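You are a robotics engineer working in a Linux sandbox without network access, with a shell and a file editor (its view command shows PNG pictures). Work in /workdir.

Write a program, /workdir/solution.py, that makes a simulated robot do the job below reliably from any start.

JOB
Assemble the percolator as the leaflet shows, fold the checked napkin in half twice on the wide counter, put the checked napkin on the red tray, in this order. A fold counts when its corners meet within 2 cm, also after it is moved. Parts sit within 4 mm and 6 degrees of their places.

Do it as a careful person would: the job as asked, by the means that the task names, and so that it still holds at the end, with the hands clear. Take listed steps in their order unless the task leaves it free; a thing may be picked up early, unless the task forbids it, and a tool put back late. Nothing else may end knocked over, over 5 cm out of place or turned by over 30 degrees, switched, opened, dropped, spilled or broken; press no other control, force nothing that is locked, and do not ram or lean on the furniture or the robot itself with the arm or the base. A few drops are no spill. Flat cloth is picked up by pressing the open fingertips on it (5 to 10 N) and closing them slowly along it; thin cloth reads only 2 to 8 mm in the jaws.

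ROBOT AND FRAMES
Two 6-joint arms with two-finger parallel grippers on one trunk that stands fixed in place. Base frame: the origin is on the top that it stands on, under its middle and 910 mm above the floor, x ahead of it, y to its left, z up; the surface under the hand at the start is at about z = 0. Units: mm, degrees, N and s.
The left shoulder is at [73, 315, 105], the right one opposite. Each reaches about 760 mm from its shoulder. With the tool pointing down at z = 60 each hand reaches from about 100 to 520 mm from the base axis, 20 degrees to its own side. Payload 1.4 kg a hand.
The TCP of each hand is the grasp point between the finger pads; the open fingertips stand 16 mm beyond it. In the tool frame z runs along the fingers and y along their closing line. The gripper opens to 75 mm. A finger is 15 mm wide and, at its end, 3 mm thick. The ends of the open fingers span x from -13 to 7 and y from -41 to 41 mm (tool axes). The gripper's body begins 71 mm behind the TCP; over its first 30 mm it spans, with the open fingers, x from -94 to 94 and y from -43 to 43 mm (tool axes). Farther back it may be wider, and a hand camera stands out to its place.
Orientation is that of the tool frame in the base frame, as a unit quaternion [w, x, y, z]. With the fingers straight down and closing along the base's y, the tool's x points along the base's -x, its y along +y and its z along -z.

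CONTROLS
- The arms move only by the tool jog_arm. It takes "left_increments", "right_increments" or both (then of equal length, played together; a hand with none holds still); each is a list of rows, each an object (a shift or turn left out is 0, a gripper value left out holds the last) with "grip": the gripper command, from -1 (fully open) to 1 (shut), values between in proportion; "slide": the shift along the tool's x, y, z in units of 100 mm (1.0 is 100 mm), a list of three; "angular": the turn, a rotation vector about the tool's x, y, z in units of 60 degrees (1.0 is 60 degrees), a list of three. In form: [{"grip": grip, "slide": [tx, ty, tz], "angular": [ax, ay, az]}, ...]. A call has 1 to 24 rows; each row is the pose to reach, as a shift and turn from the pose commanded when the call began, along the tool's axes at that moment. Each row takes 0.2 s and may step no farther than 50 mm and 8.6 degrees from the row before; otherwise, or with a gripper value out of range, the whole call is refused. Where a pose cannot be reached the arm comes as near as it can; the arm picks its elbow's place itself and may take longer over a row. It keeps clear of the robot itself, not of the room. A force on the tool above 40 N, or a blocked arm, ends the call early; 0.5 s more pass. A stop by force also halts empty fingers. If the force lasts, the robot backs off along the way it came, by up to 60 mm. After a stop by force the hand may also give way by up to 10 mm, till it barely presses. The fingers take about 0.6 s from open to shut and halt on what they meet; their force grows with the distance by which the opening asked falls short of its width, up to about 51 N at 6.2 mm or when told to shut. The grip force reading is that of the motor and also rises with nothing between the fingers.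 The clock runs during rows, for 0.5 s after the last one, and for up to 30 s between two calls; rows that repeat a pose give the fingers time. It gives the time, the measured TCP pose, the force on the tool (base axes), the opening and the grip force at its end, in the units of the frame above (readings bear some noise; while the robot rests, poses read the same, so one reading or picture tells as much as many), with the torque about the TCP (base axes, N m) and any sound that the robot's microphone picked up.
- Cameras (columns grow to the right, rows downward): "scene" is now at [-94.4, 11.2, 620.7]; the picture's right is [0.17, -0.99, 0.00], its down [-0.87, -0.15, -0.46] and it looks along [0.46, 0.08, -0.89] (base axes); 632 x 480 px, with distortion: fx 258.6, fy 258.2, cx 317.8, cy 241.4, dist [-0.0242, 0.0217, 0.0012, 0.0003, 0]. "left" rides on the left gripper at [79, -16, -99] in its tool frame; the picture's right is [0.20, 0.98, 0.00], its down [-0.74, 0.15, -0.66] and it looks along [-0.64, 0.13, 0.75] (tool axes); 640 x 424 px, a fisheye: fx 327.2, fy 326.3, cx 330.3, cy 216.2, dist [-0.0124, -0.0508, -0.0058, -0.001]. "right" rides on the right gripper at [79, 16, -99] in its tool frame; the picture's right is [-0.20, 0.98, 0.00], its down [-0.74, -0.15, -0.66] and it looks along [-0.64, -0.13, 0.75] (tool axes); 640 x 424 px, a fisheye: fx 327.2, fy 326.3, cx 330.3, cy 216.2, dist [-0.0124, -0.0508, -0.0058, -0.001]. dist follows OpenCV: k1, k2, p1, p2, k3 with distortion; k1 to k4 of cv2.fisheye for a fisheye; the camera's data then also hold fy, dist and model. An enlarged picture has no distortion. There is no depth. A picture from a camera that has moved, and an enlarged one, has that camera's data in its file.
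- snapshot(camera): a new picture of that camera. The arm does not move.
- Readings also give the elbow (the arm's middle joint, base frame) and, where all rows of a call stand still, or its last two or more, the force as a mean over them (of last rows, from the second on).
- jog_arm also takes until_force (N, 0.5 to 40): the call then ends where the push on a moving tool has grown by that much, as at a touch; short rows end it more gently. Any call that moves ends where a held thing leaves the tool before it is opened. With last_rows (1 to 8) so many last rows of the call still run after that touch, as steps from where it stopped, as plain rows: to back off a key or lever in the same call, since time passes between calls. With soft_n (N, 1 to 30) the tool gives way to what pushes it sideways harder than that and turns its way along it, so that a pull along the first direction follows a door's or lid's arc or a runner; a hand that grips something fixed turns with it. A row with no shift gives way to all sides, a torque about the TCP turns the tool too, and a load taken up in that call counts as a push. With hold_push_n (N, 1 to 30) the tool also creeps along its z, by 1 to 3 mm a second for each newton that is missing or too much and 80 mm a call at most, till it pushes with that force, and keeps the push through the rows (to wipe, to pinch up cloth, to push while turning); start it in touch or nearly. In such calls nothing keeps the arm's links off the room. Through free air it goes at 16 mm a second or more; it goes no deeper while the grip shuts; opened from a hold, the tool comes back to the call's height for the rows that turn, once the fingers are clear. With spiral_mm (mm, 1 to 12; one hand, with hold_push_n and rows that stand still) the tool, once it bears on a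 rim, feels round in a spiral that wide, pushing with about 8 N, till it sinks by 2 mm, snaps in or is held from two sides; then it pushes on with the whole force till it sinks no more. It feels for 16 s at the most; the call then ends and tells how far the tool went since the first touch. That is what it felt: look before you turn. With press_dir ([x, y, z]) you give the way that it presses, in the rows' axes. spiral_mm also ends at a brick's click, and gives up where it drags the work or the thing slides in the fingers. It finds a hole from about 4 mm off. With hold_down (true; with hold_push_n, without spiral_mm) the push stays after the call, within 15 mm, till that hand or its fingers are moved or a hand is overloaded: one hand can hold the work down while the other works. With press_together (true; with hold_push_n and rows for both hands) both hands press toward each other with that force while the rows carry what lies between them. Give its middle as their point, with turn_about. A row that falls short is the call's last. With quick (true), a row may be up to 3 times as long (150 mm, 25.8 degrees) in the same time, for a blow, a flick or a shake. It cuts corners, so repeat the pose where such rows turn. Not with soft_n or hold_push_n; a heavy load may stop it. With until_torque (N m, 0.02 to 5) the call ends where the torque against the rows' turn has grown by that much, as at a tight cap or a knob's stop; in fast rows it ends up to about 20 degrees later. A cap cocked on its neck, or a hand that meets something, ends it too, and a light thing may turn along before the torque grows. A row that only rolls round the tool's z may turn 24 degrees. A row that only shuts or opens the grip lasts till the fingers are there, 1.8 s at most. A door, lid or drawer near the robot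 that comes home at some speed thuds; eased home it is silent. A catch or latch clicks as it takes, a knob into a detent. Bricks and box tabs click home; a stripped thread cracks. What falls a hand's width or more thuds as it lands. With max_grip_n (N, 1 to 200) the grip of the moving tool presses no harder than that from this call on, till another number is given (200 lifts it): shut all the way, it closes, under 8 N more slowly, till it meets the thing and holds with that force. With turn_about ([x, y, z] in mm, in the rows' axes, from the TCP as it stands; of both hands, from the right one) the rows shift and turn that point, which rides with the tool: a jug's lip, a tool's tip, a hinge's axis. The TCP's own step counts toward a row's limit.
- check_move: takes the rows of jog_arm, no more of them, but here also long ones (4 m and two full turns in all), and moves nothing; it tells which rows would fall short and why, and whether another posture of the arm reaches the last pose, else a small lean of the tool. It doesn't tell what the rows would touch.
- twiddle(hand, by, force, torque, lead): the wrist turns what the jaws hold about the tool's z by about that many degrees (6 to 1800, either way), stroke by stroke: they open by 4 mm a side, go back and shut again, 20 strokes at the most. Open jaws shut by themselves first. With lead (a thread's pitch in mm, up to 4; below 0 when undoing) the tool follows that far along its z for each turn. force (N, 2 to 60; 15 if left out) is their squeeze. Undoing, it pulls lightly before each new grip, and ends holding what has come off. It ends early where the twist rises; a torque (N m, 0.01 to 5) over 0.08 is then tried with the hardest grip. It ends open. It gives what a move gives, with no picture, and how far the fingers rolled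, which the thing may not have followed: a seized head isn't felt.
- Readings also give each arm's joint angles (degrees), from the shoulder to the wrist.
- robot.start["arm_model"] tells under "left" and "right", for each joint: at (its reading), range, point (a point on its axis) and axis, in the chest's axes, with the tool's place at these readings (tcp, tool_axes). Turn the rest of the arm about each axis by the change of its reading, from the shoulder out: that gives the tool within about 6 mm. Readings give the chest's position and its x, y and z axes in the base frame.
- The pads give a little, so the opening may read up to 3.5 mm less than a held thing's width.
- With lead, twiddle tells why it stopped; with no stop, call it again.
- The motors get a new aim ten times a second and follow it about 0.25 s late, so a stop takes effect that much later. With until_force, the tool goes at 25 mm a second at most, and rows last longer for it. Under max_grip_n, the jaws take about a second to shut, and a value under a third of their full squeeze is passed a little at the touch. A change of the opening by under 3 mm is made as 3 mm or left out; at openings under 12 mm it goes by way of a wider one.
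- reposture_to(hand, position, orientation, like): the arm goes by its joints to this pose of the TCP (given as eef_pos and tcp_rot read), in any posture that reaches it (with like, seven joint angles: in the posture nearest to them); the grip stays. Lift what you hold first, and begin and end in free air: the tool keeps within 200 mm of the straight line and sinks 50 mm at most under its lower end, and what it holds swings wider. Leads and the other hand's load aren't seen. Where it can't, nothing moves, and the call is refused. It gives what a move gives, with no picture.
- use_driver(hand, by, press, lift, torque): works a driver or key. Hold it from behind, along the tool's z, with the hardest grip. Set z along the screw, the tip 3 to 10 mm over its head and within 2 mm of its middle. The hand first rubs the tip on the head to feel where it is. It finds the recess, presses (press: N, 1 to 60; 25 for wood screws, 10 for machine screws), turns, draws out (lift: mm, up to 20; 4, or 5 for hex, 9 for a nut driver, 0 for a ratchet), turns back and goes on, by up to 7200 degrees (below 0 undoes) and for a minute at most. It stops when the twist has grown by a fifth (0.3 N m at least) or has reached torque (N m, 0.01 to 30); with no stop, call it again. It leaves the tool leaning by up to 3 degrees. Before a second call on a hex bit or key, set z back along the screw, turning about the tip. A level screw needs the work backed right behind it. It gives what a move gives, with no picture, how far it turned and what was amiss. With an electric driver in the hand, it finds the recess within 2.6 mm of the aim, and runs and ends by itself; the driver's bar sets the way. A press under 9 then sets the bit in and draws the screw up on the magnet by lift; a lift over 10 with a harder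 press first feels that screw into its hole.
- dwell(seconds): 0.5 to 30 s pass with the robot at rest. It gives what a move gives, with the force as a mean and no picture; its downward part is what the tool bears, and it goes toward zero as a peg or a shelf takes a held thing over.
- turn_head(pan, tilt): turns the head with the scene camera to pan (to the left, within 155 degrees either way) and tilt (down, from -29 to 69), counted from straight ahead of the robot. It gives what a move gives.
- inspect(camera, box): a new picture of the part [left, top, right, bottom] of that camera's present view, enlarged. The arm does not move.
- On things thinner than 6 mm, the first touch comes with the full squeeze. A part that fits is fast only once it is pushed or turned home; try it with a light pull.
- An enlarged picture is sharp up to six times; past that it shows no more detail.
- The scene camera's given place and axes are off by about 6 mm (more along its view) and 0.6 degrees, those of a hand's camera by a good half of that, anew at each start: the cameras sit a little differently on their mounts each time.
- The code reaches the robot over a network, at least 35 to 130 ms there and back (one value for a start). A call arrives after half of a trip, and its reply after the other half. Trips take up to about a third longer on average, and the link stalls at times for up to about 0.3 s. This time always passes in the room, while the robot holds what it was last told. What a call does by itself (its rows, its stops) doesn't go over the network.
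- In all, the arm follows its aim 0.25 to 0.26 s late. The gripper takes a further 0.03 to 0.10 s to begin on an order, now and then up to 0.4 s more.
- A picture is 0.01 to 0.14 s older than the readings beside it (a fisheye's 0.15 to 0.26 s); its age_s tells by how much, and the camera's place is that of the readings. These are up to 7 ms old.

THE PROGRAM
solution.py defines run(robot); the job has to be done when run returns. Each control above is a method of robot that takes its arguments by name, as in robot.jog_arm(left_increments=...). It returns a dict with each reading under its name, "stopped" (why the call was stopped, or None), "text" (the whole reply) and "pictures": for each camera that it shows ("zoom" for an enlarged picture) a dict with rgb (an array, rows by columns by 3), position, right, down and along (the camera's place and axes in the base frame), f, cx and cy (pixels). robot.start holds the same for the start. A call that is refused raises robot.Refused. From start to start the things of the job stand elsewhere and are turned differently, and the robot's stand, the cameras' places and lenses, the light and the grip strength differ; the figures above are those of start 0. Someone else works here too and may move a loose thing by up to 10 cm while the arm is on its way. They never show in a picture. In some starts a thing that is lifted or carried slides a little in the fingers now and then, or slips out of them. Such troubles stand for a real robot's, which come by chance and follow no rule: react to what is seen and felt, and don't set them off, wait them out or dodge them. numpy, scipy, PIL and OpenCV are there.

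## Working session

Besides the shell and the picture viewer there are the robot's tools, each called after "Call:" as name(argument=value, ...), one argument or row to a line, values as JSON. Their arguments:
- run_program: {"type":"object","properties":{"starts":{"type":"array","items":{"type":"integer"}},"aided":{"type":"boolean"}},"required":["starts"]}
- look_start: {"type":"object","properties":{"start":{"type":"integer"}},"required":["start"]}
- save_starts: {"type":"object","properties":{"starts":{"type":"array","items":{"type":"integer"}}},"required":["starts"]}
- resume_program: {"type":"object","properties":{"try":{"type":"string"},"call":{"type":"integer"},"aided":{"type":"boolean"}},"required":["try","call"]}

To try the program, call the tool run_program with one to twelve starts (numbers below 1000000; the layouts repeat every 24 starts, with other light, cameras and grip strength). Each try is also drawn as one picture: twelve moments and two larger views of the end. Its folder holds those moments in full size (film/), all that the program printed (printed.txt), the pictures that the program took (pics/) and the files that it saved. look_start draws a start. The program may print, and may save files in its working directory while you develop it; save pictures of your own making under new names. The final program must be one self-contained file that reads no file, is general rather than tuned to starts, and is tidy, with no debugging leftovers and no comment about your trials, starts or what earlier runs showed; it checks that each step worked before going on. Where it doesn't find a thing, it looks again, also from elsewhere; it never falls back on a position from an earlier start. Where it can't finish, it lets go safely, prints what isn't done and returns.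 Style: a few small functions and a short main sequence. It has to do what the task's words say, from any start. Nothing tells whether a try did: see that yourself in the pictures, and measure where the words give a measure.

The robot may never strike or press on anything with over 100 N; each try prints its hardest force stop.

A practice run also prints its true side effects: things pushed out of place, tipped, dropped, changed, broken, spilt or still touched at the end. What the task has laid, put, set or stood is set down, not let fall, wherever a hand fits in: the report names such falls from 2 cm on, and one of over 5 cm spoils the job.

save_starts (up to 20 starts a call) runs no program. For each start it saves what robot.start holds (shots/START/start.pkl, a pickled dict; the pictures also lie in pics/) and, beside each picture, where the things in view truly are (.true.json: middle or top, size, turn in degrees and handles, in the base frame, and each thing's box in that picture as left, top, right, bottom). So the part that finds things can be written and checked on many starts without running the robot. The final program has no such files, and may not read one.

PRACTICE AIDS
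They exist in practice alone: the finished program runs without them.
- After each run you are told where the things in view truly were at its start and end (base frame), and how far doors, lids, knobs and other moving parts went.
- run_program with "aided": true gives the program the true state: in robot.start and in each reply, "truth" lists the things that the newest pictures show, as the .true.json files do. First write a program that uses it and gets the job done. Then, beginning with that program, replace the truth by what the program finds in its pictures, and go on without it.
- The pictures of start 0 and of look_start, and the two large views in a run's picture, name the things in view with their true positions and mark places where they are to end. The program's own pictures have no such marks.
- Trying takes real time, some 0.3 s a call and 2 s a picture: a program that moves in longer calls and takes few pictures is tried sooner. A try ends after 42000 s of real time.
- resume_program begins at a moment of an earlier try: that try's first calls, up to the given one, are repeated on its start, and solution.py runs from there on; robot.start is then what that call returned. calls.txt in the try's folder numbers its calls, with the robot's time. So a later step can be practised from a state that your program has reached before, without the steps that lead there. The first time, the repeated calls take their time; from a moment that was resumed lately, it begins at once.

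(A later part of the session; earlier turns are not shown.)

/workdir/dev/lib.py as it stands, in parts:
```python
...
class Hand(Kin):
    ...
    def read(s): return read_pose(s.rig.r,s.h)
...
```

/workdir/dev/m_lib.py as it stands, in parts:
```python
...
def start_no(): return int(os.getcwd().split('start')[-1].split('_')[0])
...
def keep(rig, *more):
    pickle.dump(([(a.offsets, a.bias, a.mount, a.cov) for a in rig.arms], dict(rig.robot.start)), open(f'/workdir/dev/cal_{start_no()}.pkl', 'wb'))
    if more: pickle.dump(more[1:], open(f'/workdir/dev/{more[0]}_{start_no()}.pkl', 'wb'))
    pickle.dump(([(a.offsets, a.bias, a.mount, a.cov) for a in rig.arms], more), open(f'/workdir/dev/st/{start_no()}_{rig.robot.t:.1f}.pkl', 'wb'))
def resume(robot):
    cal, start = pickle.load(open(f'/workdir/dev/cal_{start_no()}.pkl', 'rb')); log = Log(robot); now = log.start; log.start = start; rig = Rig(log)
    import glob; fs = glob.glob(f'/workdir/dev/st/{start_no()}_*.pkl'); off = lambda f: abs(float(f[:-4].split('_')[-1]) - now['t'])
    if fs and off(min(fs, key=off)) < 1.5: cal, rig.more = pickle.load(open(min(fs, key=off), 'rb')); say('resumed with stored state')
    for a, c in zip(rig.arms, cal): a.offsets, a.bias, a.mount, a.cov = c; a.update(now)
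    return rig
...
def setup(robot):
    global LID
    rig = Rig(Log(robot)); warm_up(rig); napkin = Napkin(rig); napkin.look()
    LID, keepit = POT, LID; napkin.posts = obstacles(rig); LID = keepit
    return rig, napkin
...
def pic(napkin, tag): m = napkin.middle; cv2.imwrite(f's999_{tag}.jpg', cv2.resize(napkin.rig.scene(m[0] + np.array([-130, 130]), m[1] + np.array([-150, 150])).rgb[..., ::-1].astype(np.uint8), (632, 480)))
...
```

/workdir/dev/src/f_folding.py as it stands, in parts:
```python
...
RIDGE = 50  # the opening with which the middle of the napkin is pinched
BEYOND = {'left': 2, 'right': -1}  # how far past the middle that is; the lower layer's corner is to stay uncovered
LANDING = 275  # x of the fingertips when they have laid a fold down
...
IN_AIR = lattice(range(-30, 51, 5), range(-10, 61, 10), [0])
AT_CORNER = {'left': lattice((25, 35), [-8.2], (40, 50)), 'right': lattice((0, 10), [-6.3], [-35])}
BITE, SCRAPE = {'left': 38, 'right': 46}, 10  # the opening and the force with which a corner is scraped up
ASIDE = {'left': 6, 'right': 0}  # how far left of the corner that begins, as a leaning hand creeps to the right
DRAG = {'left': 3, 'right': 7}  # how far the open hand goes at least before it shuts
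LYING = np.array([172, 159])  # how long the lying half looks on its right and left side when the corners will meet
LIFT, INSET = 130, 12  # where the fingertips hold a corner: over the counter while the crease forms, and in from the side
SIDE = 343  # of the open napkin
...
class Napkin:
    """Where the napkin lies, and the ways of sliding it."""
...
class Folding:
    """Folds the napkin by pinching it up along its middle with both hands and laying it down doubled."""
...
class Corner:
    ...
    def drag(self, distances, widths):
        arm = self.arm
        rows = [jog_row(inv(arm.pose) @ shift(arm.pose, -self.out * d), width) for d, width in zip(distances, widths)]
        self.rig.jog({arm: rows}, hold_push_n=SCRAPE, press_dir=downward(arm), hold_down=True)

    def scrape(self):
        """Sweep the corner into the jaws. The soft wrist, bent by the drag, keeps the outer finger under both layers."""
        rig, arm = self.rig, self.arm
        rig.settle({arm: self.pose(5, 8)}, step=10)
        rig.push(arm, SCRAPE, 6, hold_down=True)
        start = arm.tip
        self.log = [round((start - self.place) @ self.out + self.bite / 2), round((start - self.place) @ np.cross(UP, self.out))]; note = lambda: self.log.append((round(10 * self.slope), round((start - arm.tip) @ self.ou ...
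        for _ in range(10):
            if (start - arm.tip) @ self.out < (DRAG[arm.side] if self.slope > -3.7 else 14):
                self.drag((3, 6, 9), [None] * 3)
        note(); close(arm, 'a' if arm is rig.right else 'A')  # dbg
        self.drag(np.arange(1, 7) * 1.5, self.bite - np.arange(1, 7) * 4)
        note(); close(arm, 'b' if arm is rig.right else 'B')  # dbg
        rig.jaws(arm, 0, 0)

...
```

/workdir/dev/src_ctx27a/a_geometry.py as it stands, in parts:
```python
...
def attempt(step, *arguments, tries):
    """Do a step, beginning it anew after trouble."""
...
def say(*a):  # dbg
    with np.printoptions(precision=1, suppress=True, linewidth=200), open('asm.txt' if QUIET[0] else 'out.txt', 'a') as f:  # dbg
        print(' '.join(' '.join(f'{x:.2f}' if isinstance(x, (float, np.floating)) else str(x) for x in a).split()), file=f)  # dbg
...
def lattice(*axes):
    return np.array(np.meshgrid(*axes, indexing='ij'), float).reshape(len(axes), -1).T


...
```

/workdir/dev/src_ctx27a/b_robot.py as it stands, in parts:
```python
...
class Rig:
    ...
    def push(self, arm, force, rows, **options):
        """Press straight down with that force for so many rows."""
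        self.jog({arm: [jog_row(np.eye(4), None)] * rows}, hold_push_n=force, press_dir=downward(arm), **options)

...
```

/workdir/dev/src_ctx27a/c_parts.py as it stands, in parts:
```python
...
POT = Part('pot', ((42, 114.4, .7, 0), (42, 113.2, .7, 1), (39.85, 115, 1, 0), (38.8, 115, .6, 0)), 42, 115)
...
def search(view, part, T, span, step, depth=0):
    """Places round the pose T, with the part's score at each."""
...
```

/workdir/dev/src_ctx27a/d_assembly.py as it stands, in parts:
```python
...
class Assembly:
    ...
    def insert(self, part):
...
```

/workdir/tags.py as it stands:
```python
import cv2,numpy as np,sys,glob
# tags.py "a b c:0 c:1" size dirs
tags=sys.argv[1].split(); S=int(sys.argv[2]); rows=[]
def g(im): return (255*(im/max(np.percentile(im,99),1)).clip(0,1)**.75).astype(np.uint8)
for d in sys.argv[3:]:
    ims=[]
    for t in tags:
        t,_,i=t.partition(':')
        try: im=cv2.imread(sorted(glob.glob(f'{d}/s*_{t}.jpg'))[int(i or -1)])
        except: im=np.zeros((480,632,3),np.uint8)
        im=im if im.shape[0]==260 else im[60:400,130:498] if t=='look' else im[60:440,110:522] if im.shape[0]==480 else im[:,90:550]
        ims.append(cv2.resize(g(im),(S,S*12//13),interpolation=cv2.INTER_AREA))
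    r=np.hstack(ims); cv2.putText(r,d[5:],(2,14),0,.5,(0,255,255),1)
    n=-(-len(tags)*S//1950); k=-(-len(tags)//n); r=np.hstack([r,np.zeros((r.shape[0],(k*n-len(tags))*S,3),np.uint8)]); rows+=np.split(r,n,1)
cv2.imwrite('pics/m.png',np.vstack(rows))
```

View /workdir/pics/m.png

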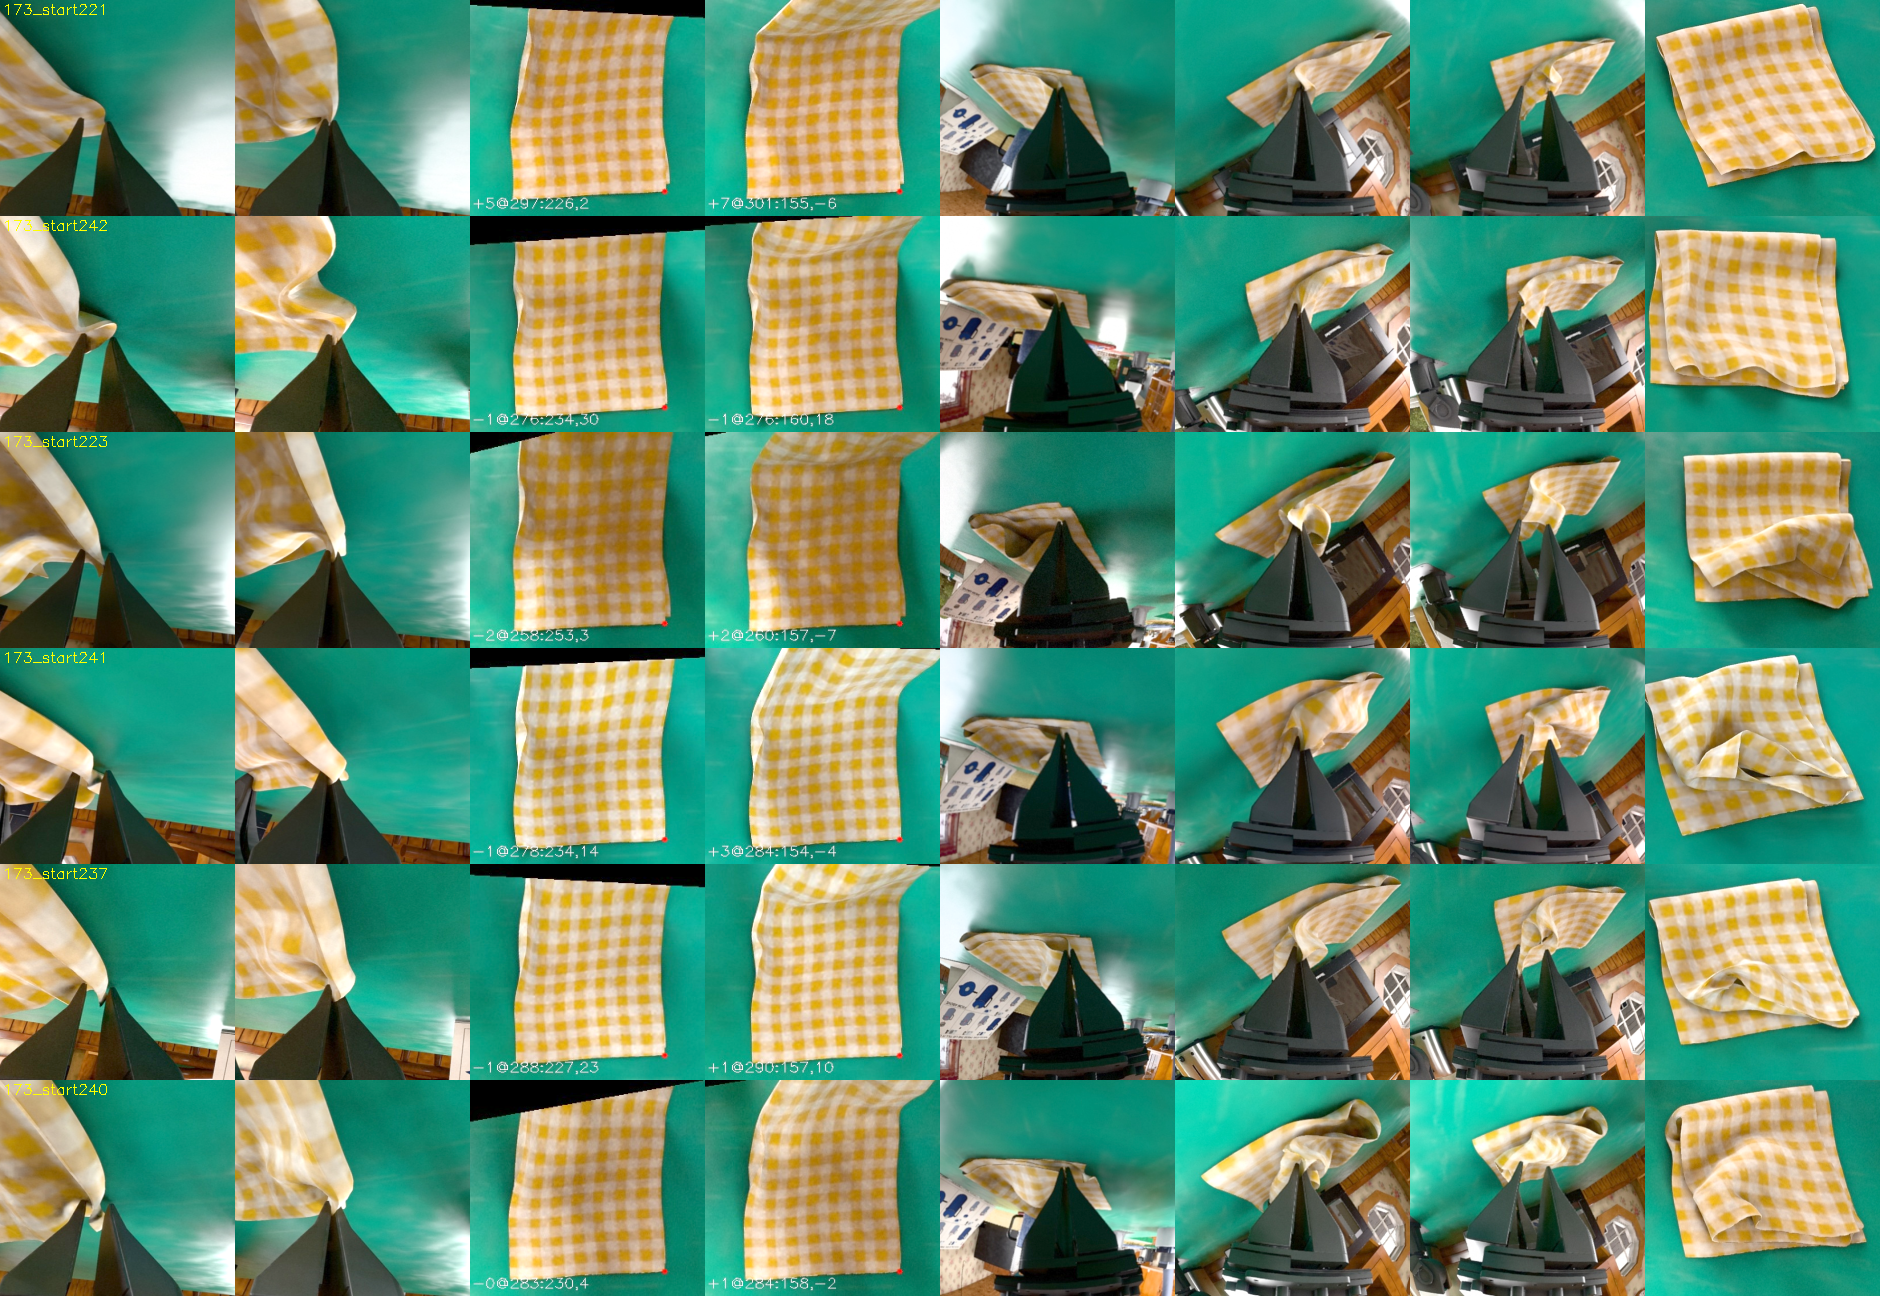

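```bash
cd /workdir; cat > lft.py <<'E'
import sys,re,ast,numpy as np
R=[]
for d in sys.argv[1:]:
    try: L=open(d+'/out.txt').read().split('\n')
    except: continue
    r=[l.split() for l in L if l.startswith('scrape r')]; s=[l.split() for l in L if l.startswith('scrape l')]
    i=[k for k,l in enumerate(L) if l.startswith('down')]
    if not s or not i or len(r)>1 or int(r[0][4])<45: continue
    nx=[l for l in L[i[-1]:] if l.startswith('look')][0]; m=re.search(r'gaps ([\d ]+) .*z (\d+)',nx)
    span=int(re.match(r'\d+',[l for l in L if l.startswith('span')][0].split()[-1])[0])
    R.append((span,f'{d[5:8]}:{d[14:]} n{len(s)} {" ".join(s[-1][2:5])} z{m[2]} g{max(map(int,m[1].split()))}'))
for c,t in sorted(R): print(c,t)
E
python3 lft.py runs/169_* runs/17[013]_*
```

```text
101 171:232 n1 [6,5,(-35,16,0),(-73,50,-11)] 1.90 37 z24 g12
107 169:165 n1 [4,2,(-31,13,-3),(-61,43,-12)] 2.30 44 z28 g16
108 173:237 n1 [5,4,(-32,9,1),(-65,38,-9)] 2.10 38 z42 g20
110 171:234 n1 [4,6,(-31,10,2),(-60,41,-9)] 2.10 47 z23 g13
112 170:219 n1 [6,4,(-31,5,3),(-62,36,-9)] 1.90 49 z28 g14
112 171:238 n1 [4,6,(-33,4,5),(-62,27,-8)] 2.00 43 z32 g16
115 171:231 n1 [5,5,(-36,4,4),(-72,39,-9)] 1.90 40 z37 g23
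118 169:214 n4 [6,6,(-30,3,5),(-48,15,-2)] 2.00 39 z44 g24
120 169:145 n2 [3,6,(-32,4,5),(-50,23,-8)] 1.40 29 z25 g17
122 169:164 n1 [3,5,(-30,7,4),(-58,36,-11)] 2.00 45 z28 g20
122 173:241 n1 [4,5,(-35,9,1),(-65,44,-12)] 1.70 24 z39 g36
122 173:242 n2 [4,9,(-27,6,9),(-56,35,-15)] 2.10 37 z28 g18
123 173:229 n1 [5,6,(-30,6,4),(-75,47,-14)] 1.80 37 z21 g14
124 171:236 n1 [5,6,(-33,4,5),(-43,18,-4)] 1.90 40 z29 g18
124 171:239 n1 [4,5,(-30,6,4),(-56,31,-7)] 1.80 41 z29 g18
125 171:230 n1 [6,6,(-35,21,-1),(-69,54,-11)] 1.50 36 z26 g15
126 171:235 n1 [5,7,(-31,8,5),(-60,38,-8)] 1.70 41 z27 g20
128 173:240 n1 [2,5,(-35,4,4),(-61,31,-5)] 1.90 38 z41 g21
129 170:227 n2 [6,5,(-31,5,4),(-41,24,-14)] 1.70 45 z40 g14
132 170:216 n1 [4,4,(-35,4,4),(-68,35,-9)] 2.20 45 z27 g18
132 170:218 n2 [3,7,(-35,9,7),(-51,24,-13)] 1.80 47 z26 g11
133 173:223 n1 [4,5,(-36,4,4),(-59,31,-7)] 1.80 40 z40 g39
135 169:148 n2 [5,4,(-21,3,3),(-45,29,-12)] 1.90 42 z21 g19
136 173:249 n1 [2,5,(-35,4,4),(-58,35,-13)] 2.20 44 z25 g19
137 170:225 n1 [5,6,(-31,3,5),(-65,36,-10)] 1.90 37 z28 g12
138 173:246 n1 [3,6,(-27,7,3),(-60,34,-7)] 1.60 46 z27 g28
140 171:228 n2 [4,7,(-36,6,3),(-44,29,-13)] 1.80 27 z32 g11
140 171:233 n2 [4,6,(-24,6,2),(-40,17,-5)] 1.80 35 z29 g14
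142 173:250 n1 [4,5,(-28,3,4),(-59,33,-15)] 1.60 36 z33 g131
144 173:221 n1 [5,7,(-29,4,5),(-52,25,-5)] 1.60 47 z19 g22
144 173:222 n1 [5,9,(-37,4,7),(-56,22,-2)] 1.80 45 z27 g13
145 169:177 n1 [5,5,(-29,10,2),(-61,46,-10)] 1.40 45 z22 g13
145 169:194 n1 [4,2,(-33,4,1),(-58,34,-16)] 1.60 37 z25 g18
```

```bash
cd /workdir && grep -h "scrape r\|^arr" runs/173_start244/out.txt | cut -c1-120; python3 tags.py "a:0 b:0 c:0 a:1 b:1 c:1" 300 runs/173_start244 runs/171_start237; cp pics/m.png pics/m1.png; python3 - <<'E'
import cv2,numpy as np,glob
def g(im): return (255*(im/max(np.percentile(im,99),1)).clip(0,1)**.75).astype(np.uint8)
ims=[cv2.resize(g(cv2.imread(f'/workdir/runs/173_start{n}/s999_z.jpg'))[270:430,380:560],(300,267),interpolation=cv2.INTER_CUBIC) for n in (221,229,237,242,246,241)]
cv2.imwrite('/workdir/pics/m.png',np.vstack([cv2.imread('/workdir/pics/m1.png'),np.hstack(ims)]))
E
```

```text
arr 365 -213 3 16 > 365 -197 3 20
arr 343 -214 92 -25 > 295 -180 0 20
arr 297 -177 -2 19 > 295 -180 0 20
scrape r [6,-4,(-20,12,2),(-27,25,4)] 1.90 23 [[1,-33,59],[-6,-5,28]]
scrape r [5,-4,(-23,12,0),(-32,25,3)] 2.20 -4 [[-2,-62,47],[-5,-4,25]]
scrape r [5,-5,(-23,13,1),(-31,24,4)] 2.20 12 [[-5,-43,46],[-4,3,19]]
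scrape r [5,-4,(-20,12,1),(-28,24,3)] 2.90 40 [[-8,3,-6],[0,3,14]]
```

View /workdir/pics/m.png

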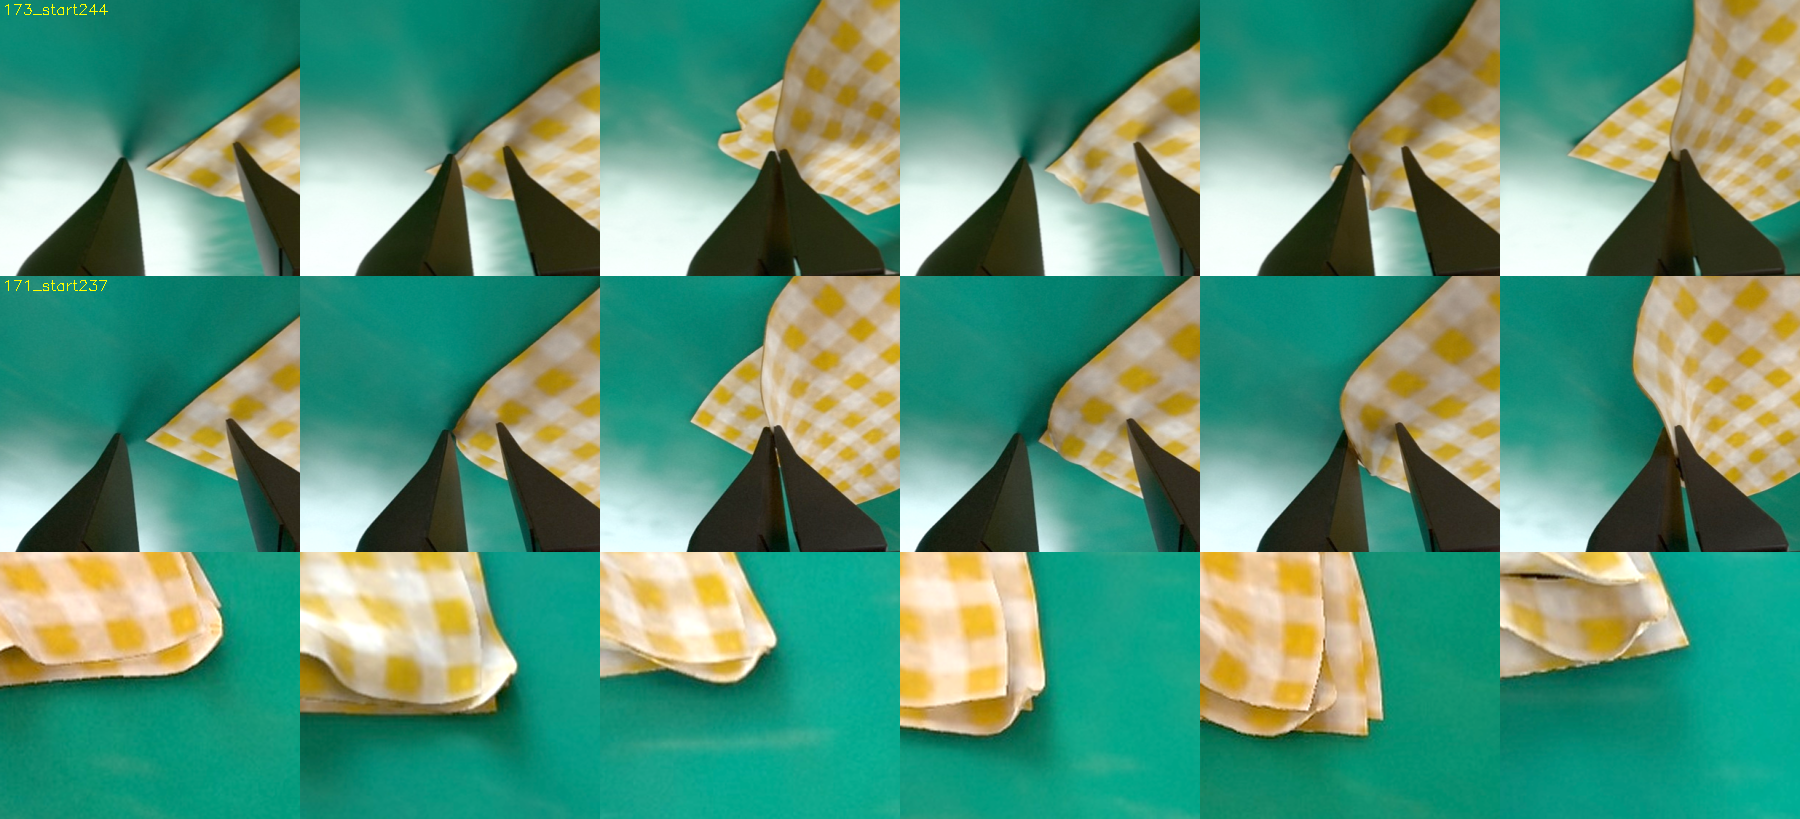

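```bash
cd /workdir && python3 - <<'E'
import sys; sys.path.insert(0,'dev'); from ed import sub
sub('f_folding.py', "BEYOND = {'left': 2, 'right': -1}", "BEYOND = {'left': 1.5, 'right': -0.5}",
"'right': lattice((0, 10), [-6.3], [-35])}", "'right': lattice([0], [-6.6], [-31])}",
"BITE, SCRAPE = {'left': 38, 'right': 46}, 10  # the opening and the force with which a corner is scraped up",
"BITE, SCRAPE = {'left': 38, 'right': 46}, {'left': 10, 'right': 10}  # the opening and the force with which a corner is scraped up\nFEED = {'left': 1.5, 'right': 1.5}",
"ASIDE = {'left': 6, 'right': 0}", "ASIDE = {'left': 6, 'right': -3.5}",
"LIFT, INSET = 130, 12", "LIFT, INSET = 130, 4",
"hold_push_n=SCRAPE,", "hold_push_n=SCRAPE[arm.side],",
"rig.push(arm, SCRAPE, 6", "rig.push(arm, SCRAPE[arm.side], 6",
"np.arange(1, 7) * 1.5,", "np.arange(1, 7) * FEED[arm.side],")
E
cat > dev/m_k41.py <<'E'


def run(robot):
    global LID
    n = start_no()
    if n % 2: FEED['left'] = 0
    else: FEED['left'] = 0.5; SCRAPE['left'] = 6; AT_CORNER['left'][:, 1] = -6.4
    if robot.start['t'] > 1: rig = resume(robot); napkin = Napkin(rig)
    else: rig, napkin = setup(robot)
    LID = POT
    rig.on_cloth = True; F = Folding(napkin)
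    try:
        attempt(F.fold, 1, tries=3); attempt(F.fold, 2, tries=1); pic(napkin, 'z')
        keep(rig)
    except Trouble as t: say('FAILED', t)
E
python3 dev/build.py dev/m_k41.py; cat dev/rooms.py | head -30; timeout 500 python3 dev/rooms.py 2>&1 | tail -26 | cut -c1-100
```

```text
1842 lines
import sys; sys.path.insert(0,'/workdir/dev')
from lanes import *
def one(s):
    posts,tray,d=layout(s); rig=rig_of(s); L=[]; S.say=lambda *a: L.append(a)
    A=Assembly(rig); A.pot=posts[0][0]
    for part in PARTS:
        t=[t for t in d if t['name'].endswith(part.name) and 'centre' in t]
        if t:
            with suppress(Trouble): A.choose_grasp(part,at_height(t[0]['centre'],4))
    out=f'{s} '+' '.join(f'{a[2][0]:.0f}' for a in L); L.clear()
    N=Napkin(rig); N.posts=posts; F=Folding(N)
    def stop(*a): raise Trouble()
    N.slide=stop; S.keep=stop
    N.corners=np.array([t for t in d if t['name']=='checked napkin'][0]['own_corners'])*FLAT
    N.rim=np.vstack([np.linspace(N.corners[i-1],N.corners[i],60) for i in range(4)])
    with suppress(Trouble): F.first_fold()
    N.corners=np.array([[270,20,0],[270,-320,0],[440,-320,0],[440,20,0.]])
    with suppress(Trouble): F.second_fold()
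    return out+' | '+' | '.join(' '.join(map(str,a[4:])) for a in L)
if __name__=='__main__':
    with Pool(2) as p: print('\n'.join(p.map(one,range(24))))
0 3 12 12 12 12 | -4 > 282 -157 1 13 | -139 > 295 -170 0 21
1 12 12 11 11 12 | -21 > 385 -256 8 2 | -139 > 295 -180 0 20
2 11 12 12 12 11 | -199 > 317 -204 -2 15 | -139 > 295 -190 0 20
3 12 12 12 12 12 | 21 > 386 -164 20 21 | -139 > 295 -170 0 21
4 12 12 12 12 12 | 21 > 370 -198 3 21 | -139 > 295 -170 0 22
5 12 12 11 12 12 | 21 > 348 -195 14 21 | -139 > 295 -170 0 21
6 12 12 12 12 12 | -21 > 290 -142 0 16 | -139 > 295 -170 0 21
7 12 12 12 12 12 | -21 > 295 -189 8 15 | -138 > 295 -160 0 22
8 4 12 12 12 11 | -8 > 280 -251 10 16 | -139 > 295 -240 0 19
9 7 12 11 12 12 | -8 > 340 -159 6 19 | -139 > 295 -170 0 21
10 -17 12 12 12 12 | 20 > 369 -123 -4 21 | -139 > 295 -130 0 22
11 12 12 12 12 11 | -13 > 320 -176 7 19 | -139 > 295 -180 0 21
12 12 12 11 11 12 | 6 > 324 -228 1 19 | -139 > 295 -240 0 20
13 12 12 12 11 12 | 8 > 421 -136 -5 17 | -139 > 295 -180 0 21
14 12 12 12 12 12 | -199 > 296 -237 -5 13 | -68 > 295 -250 0 20
15 10 12 12 12 11 | -35 > 312 -182 -11 6 | -139 > 295 -180 0 21
16 12 12 12 11 12 | 4 > 303 -245 0 20 | -139 > 295 -250 0 20
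17 12 12 12 12 12 | 0 > 380 -207 10 18 | -139 > 295 -150 0 22
18 11 12 12 12 11 | 19 > 371 -252 7 19 | -139 > 295 -190 0 20
19 12 12 12 12 12 | -8 > 291 -142 0 19 | -139 > 295 -180 0 21
20 12 12 12 12 12 | 5 > 298 -200 -9 9 | -139 > 295 -170 0 21
21 12 12 12 12 12 | -15 > 291 -293 -2 14 | -139 > 295 -230 0 20
22 12 12 11 12 12 | -3 > 291 -158 2 18 | -138 > 295 -180 0 21
23 7 12 12 12 12 | -13 > 290 -202 0 6 | -139 > 295 -190 0 20
```

```bash
cd /workdir && ls dev/src && wc -l dev/src/*.py && cat dev/m_k41.py && ls runs | tail -3
```

```text
a_geometry.py
b_robot.py
c_parts.py
d_assembly.py
e_cloth_vision.py
f_folding.py
g_delivery.py
z_main.py
  198 dev/src/a_geometry.py
  286 dev/src/b_robot.py
  168 dev/src/c_parts.py
  259 dev/src/d_assembly.py
  141 dev/src/e_cloth_vision.py
  506 dev/src/f_folding.py
  150 dev/src/g_delivery.py
   22 dev/src/z_main.py
 1730 total


def run(robot):
    global LID
    n = start_no()
    if n % 2: FEED['left'] = 0
    else: FEED['left'] = 0.5; SCRAPE['left'] = 6; AT_CORNER['left'][:, 1] = -6.4
    if robot.start['t'] > 1: rig = resume(robot); napkin = Napkin(rig)
    else: rig, napkin = setup(robot)
    LID = POT
    rig.on_cloth = True; F = Folding(napkin)
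    try:
        attempt(F.fold, 1, tries=3); attempt(F.fold, 2, tries=1); pic(napkin, 'z')
        keep(rig)
    except Trouble as t: say('FAILED', t)
173_start246
173_start249
173_start250
```

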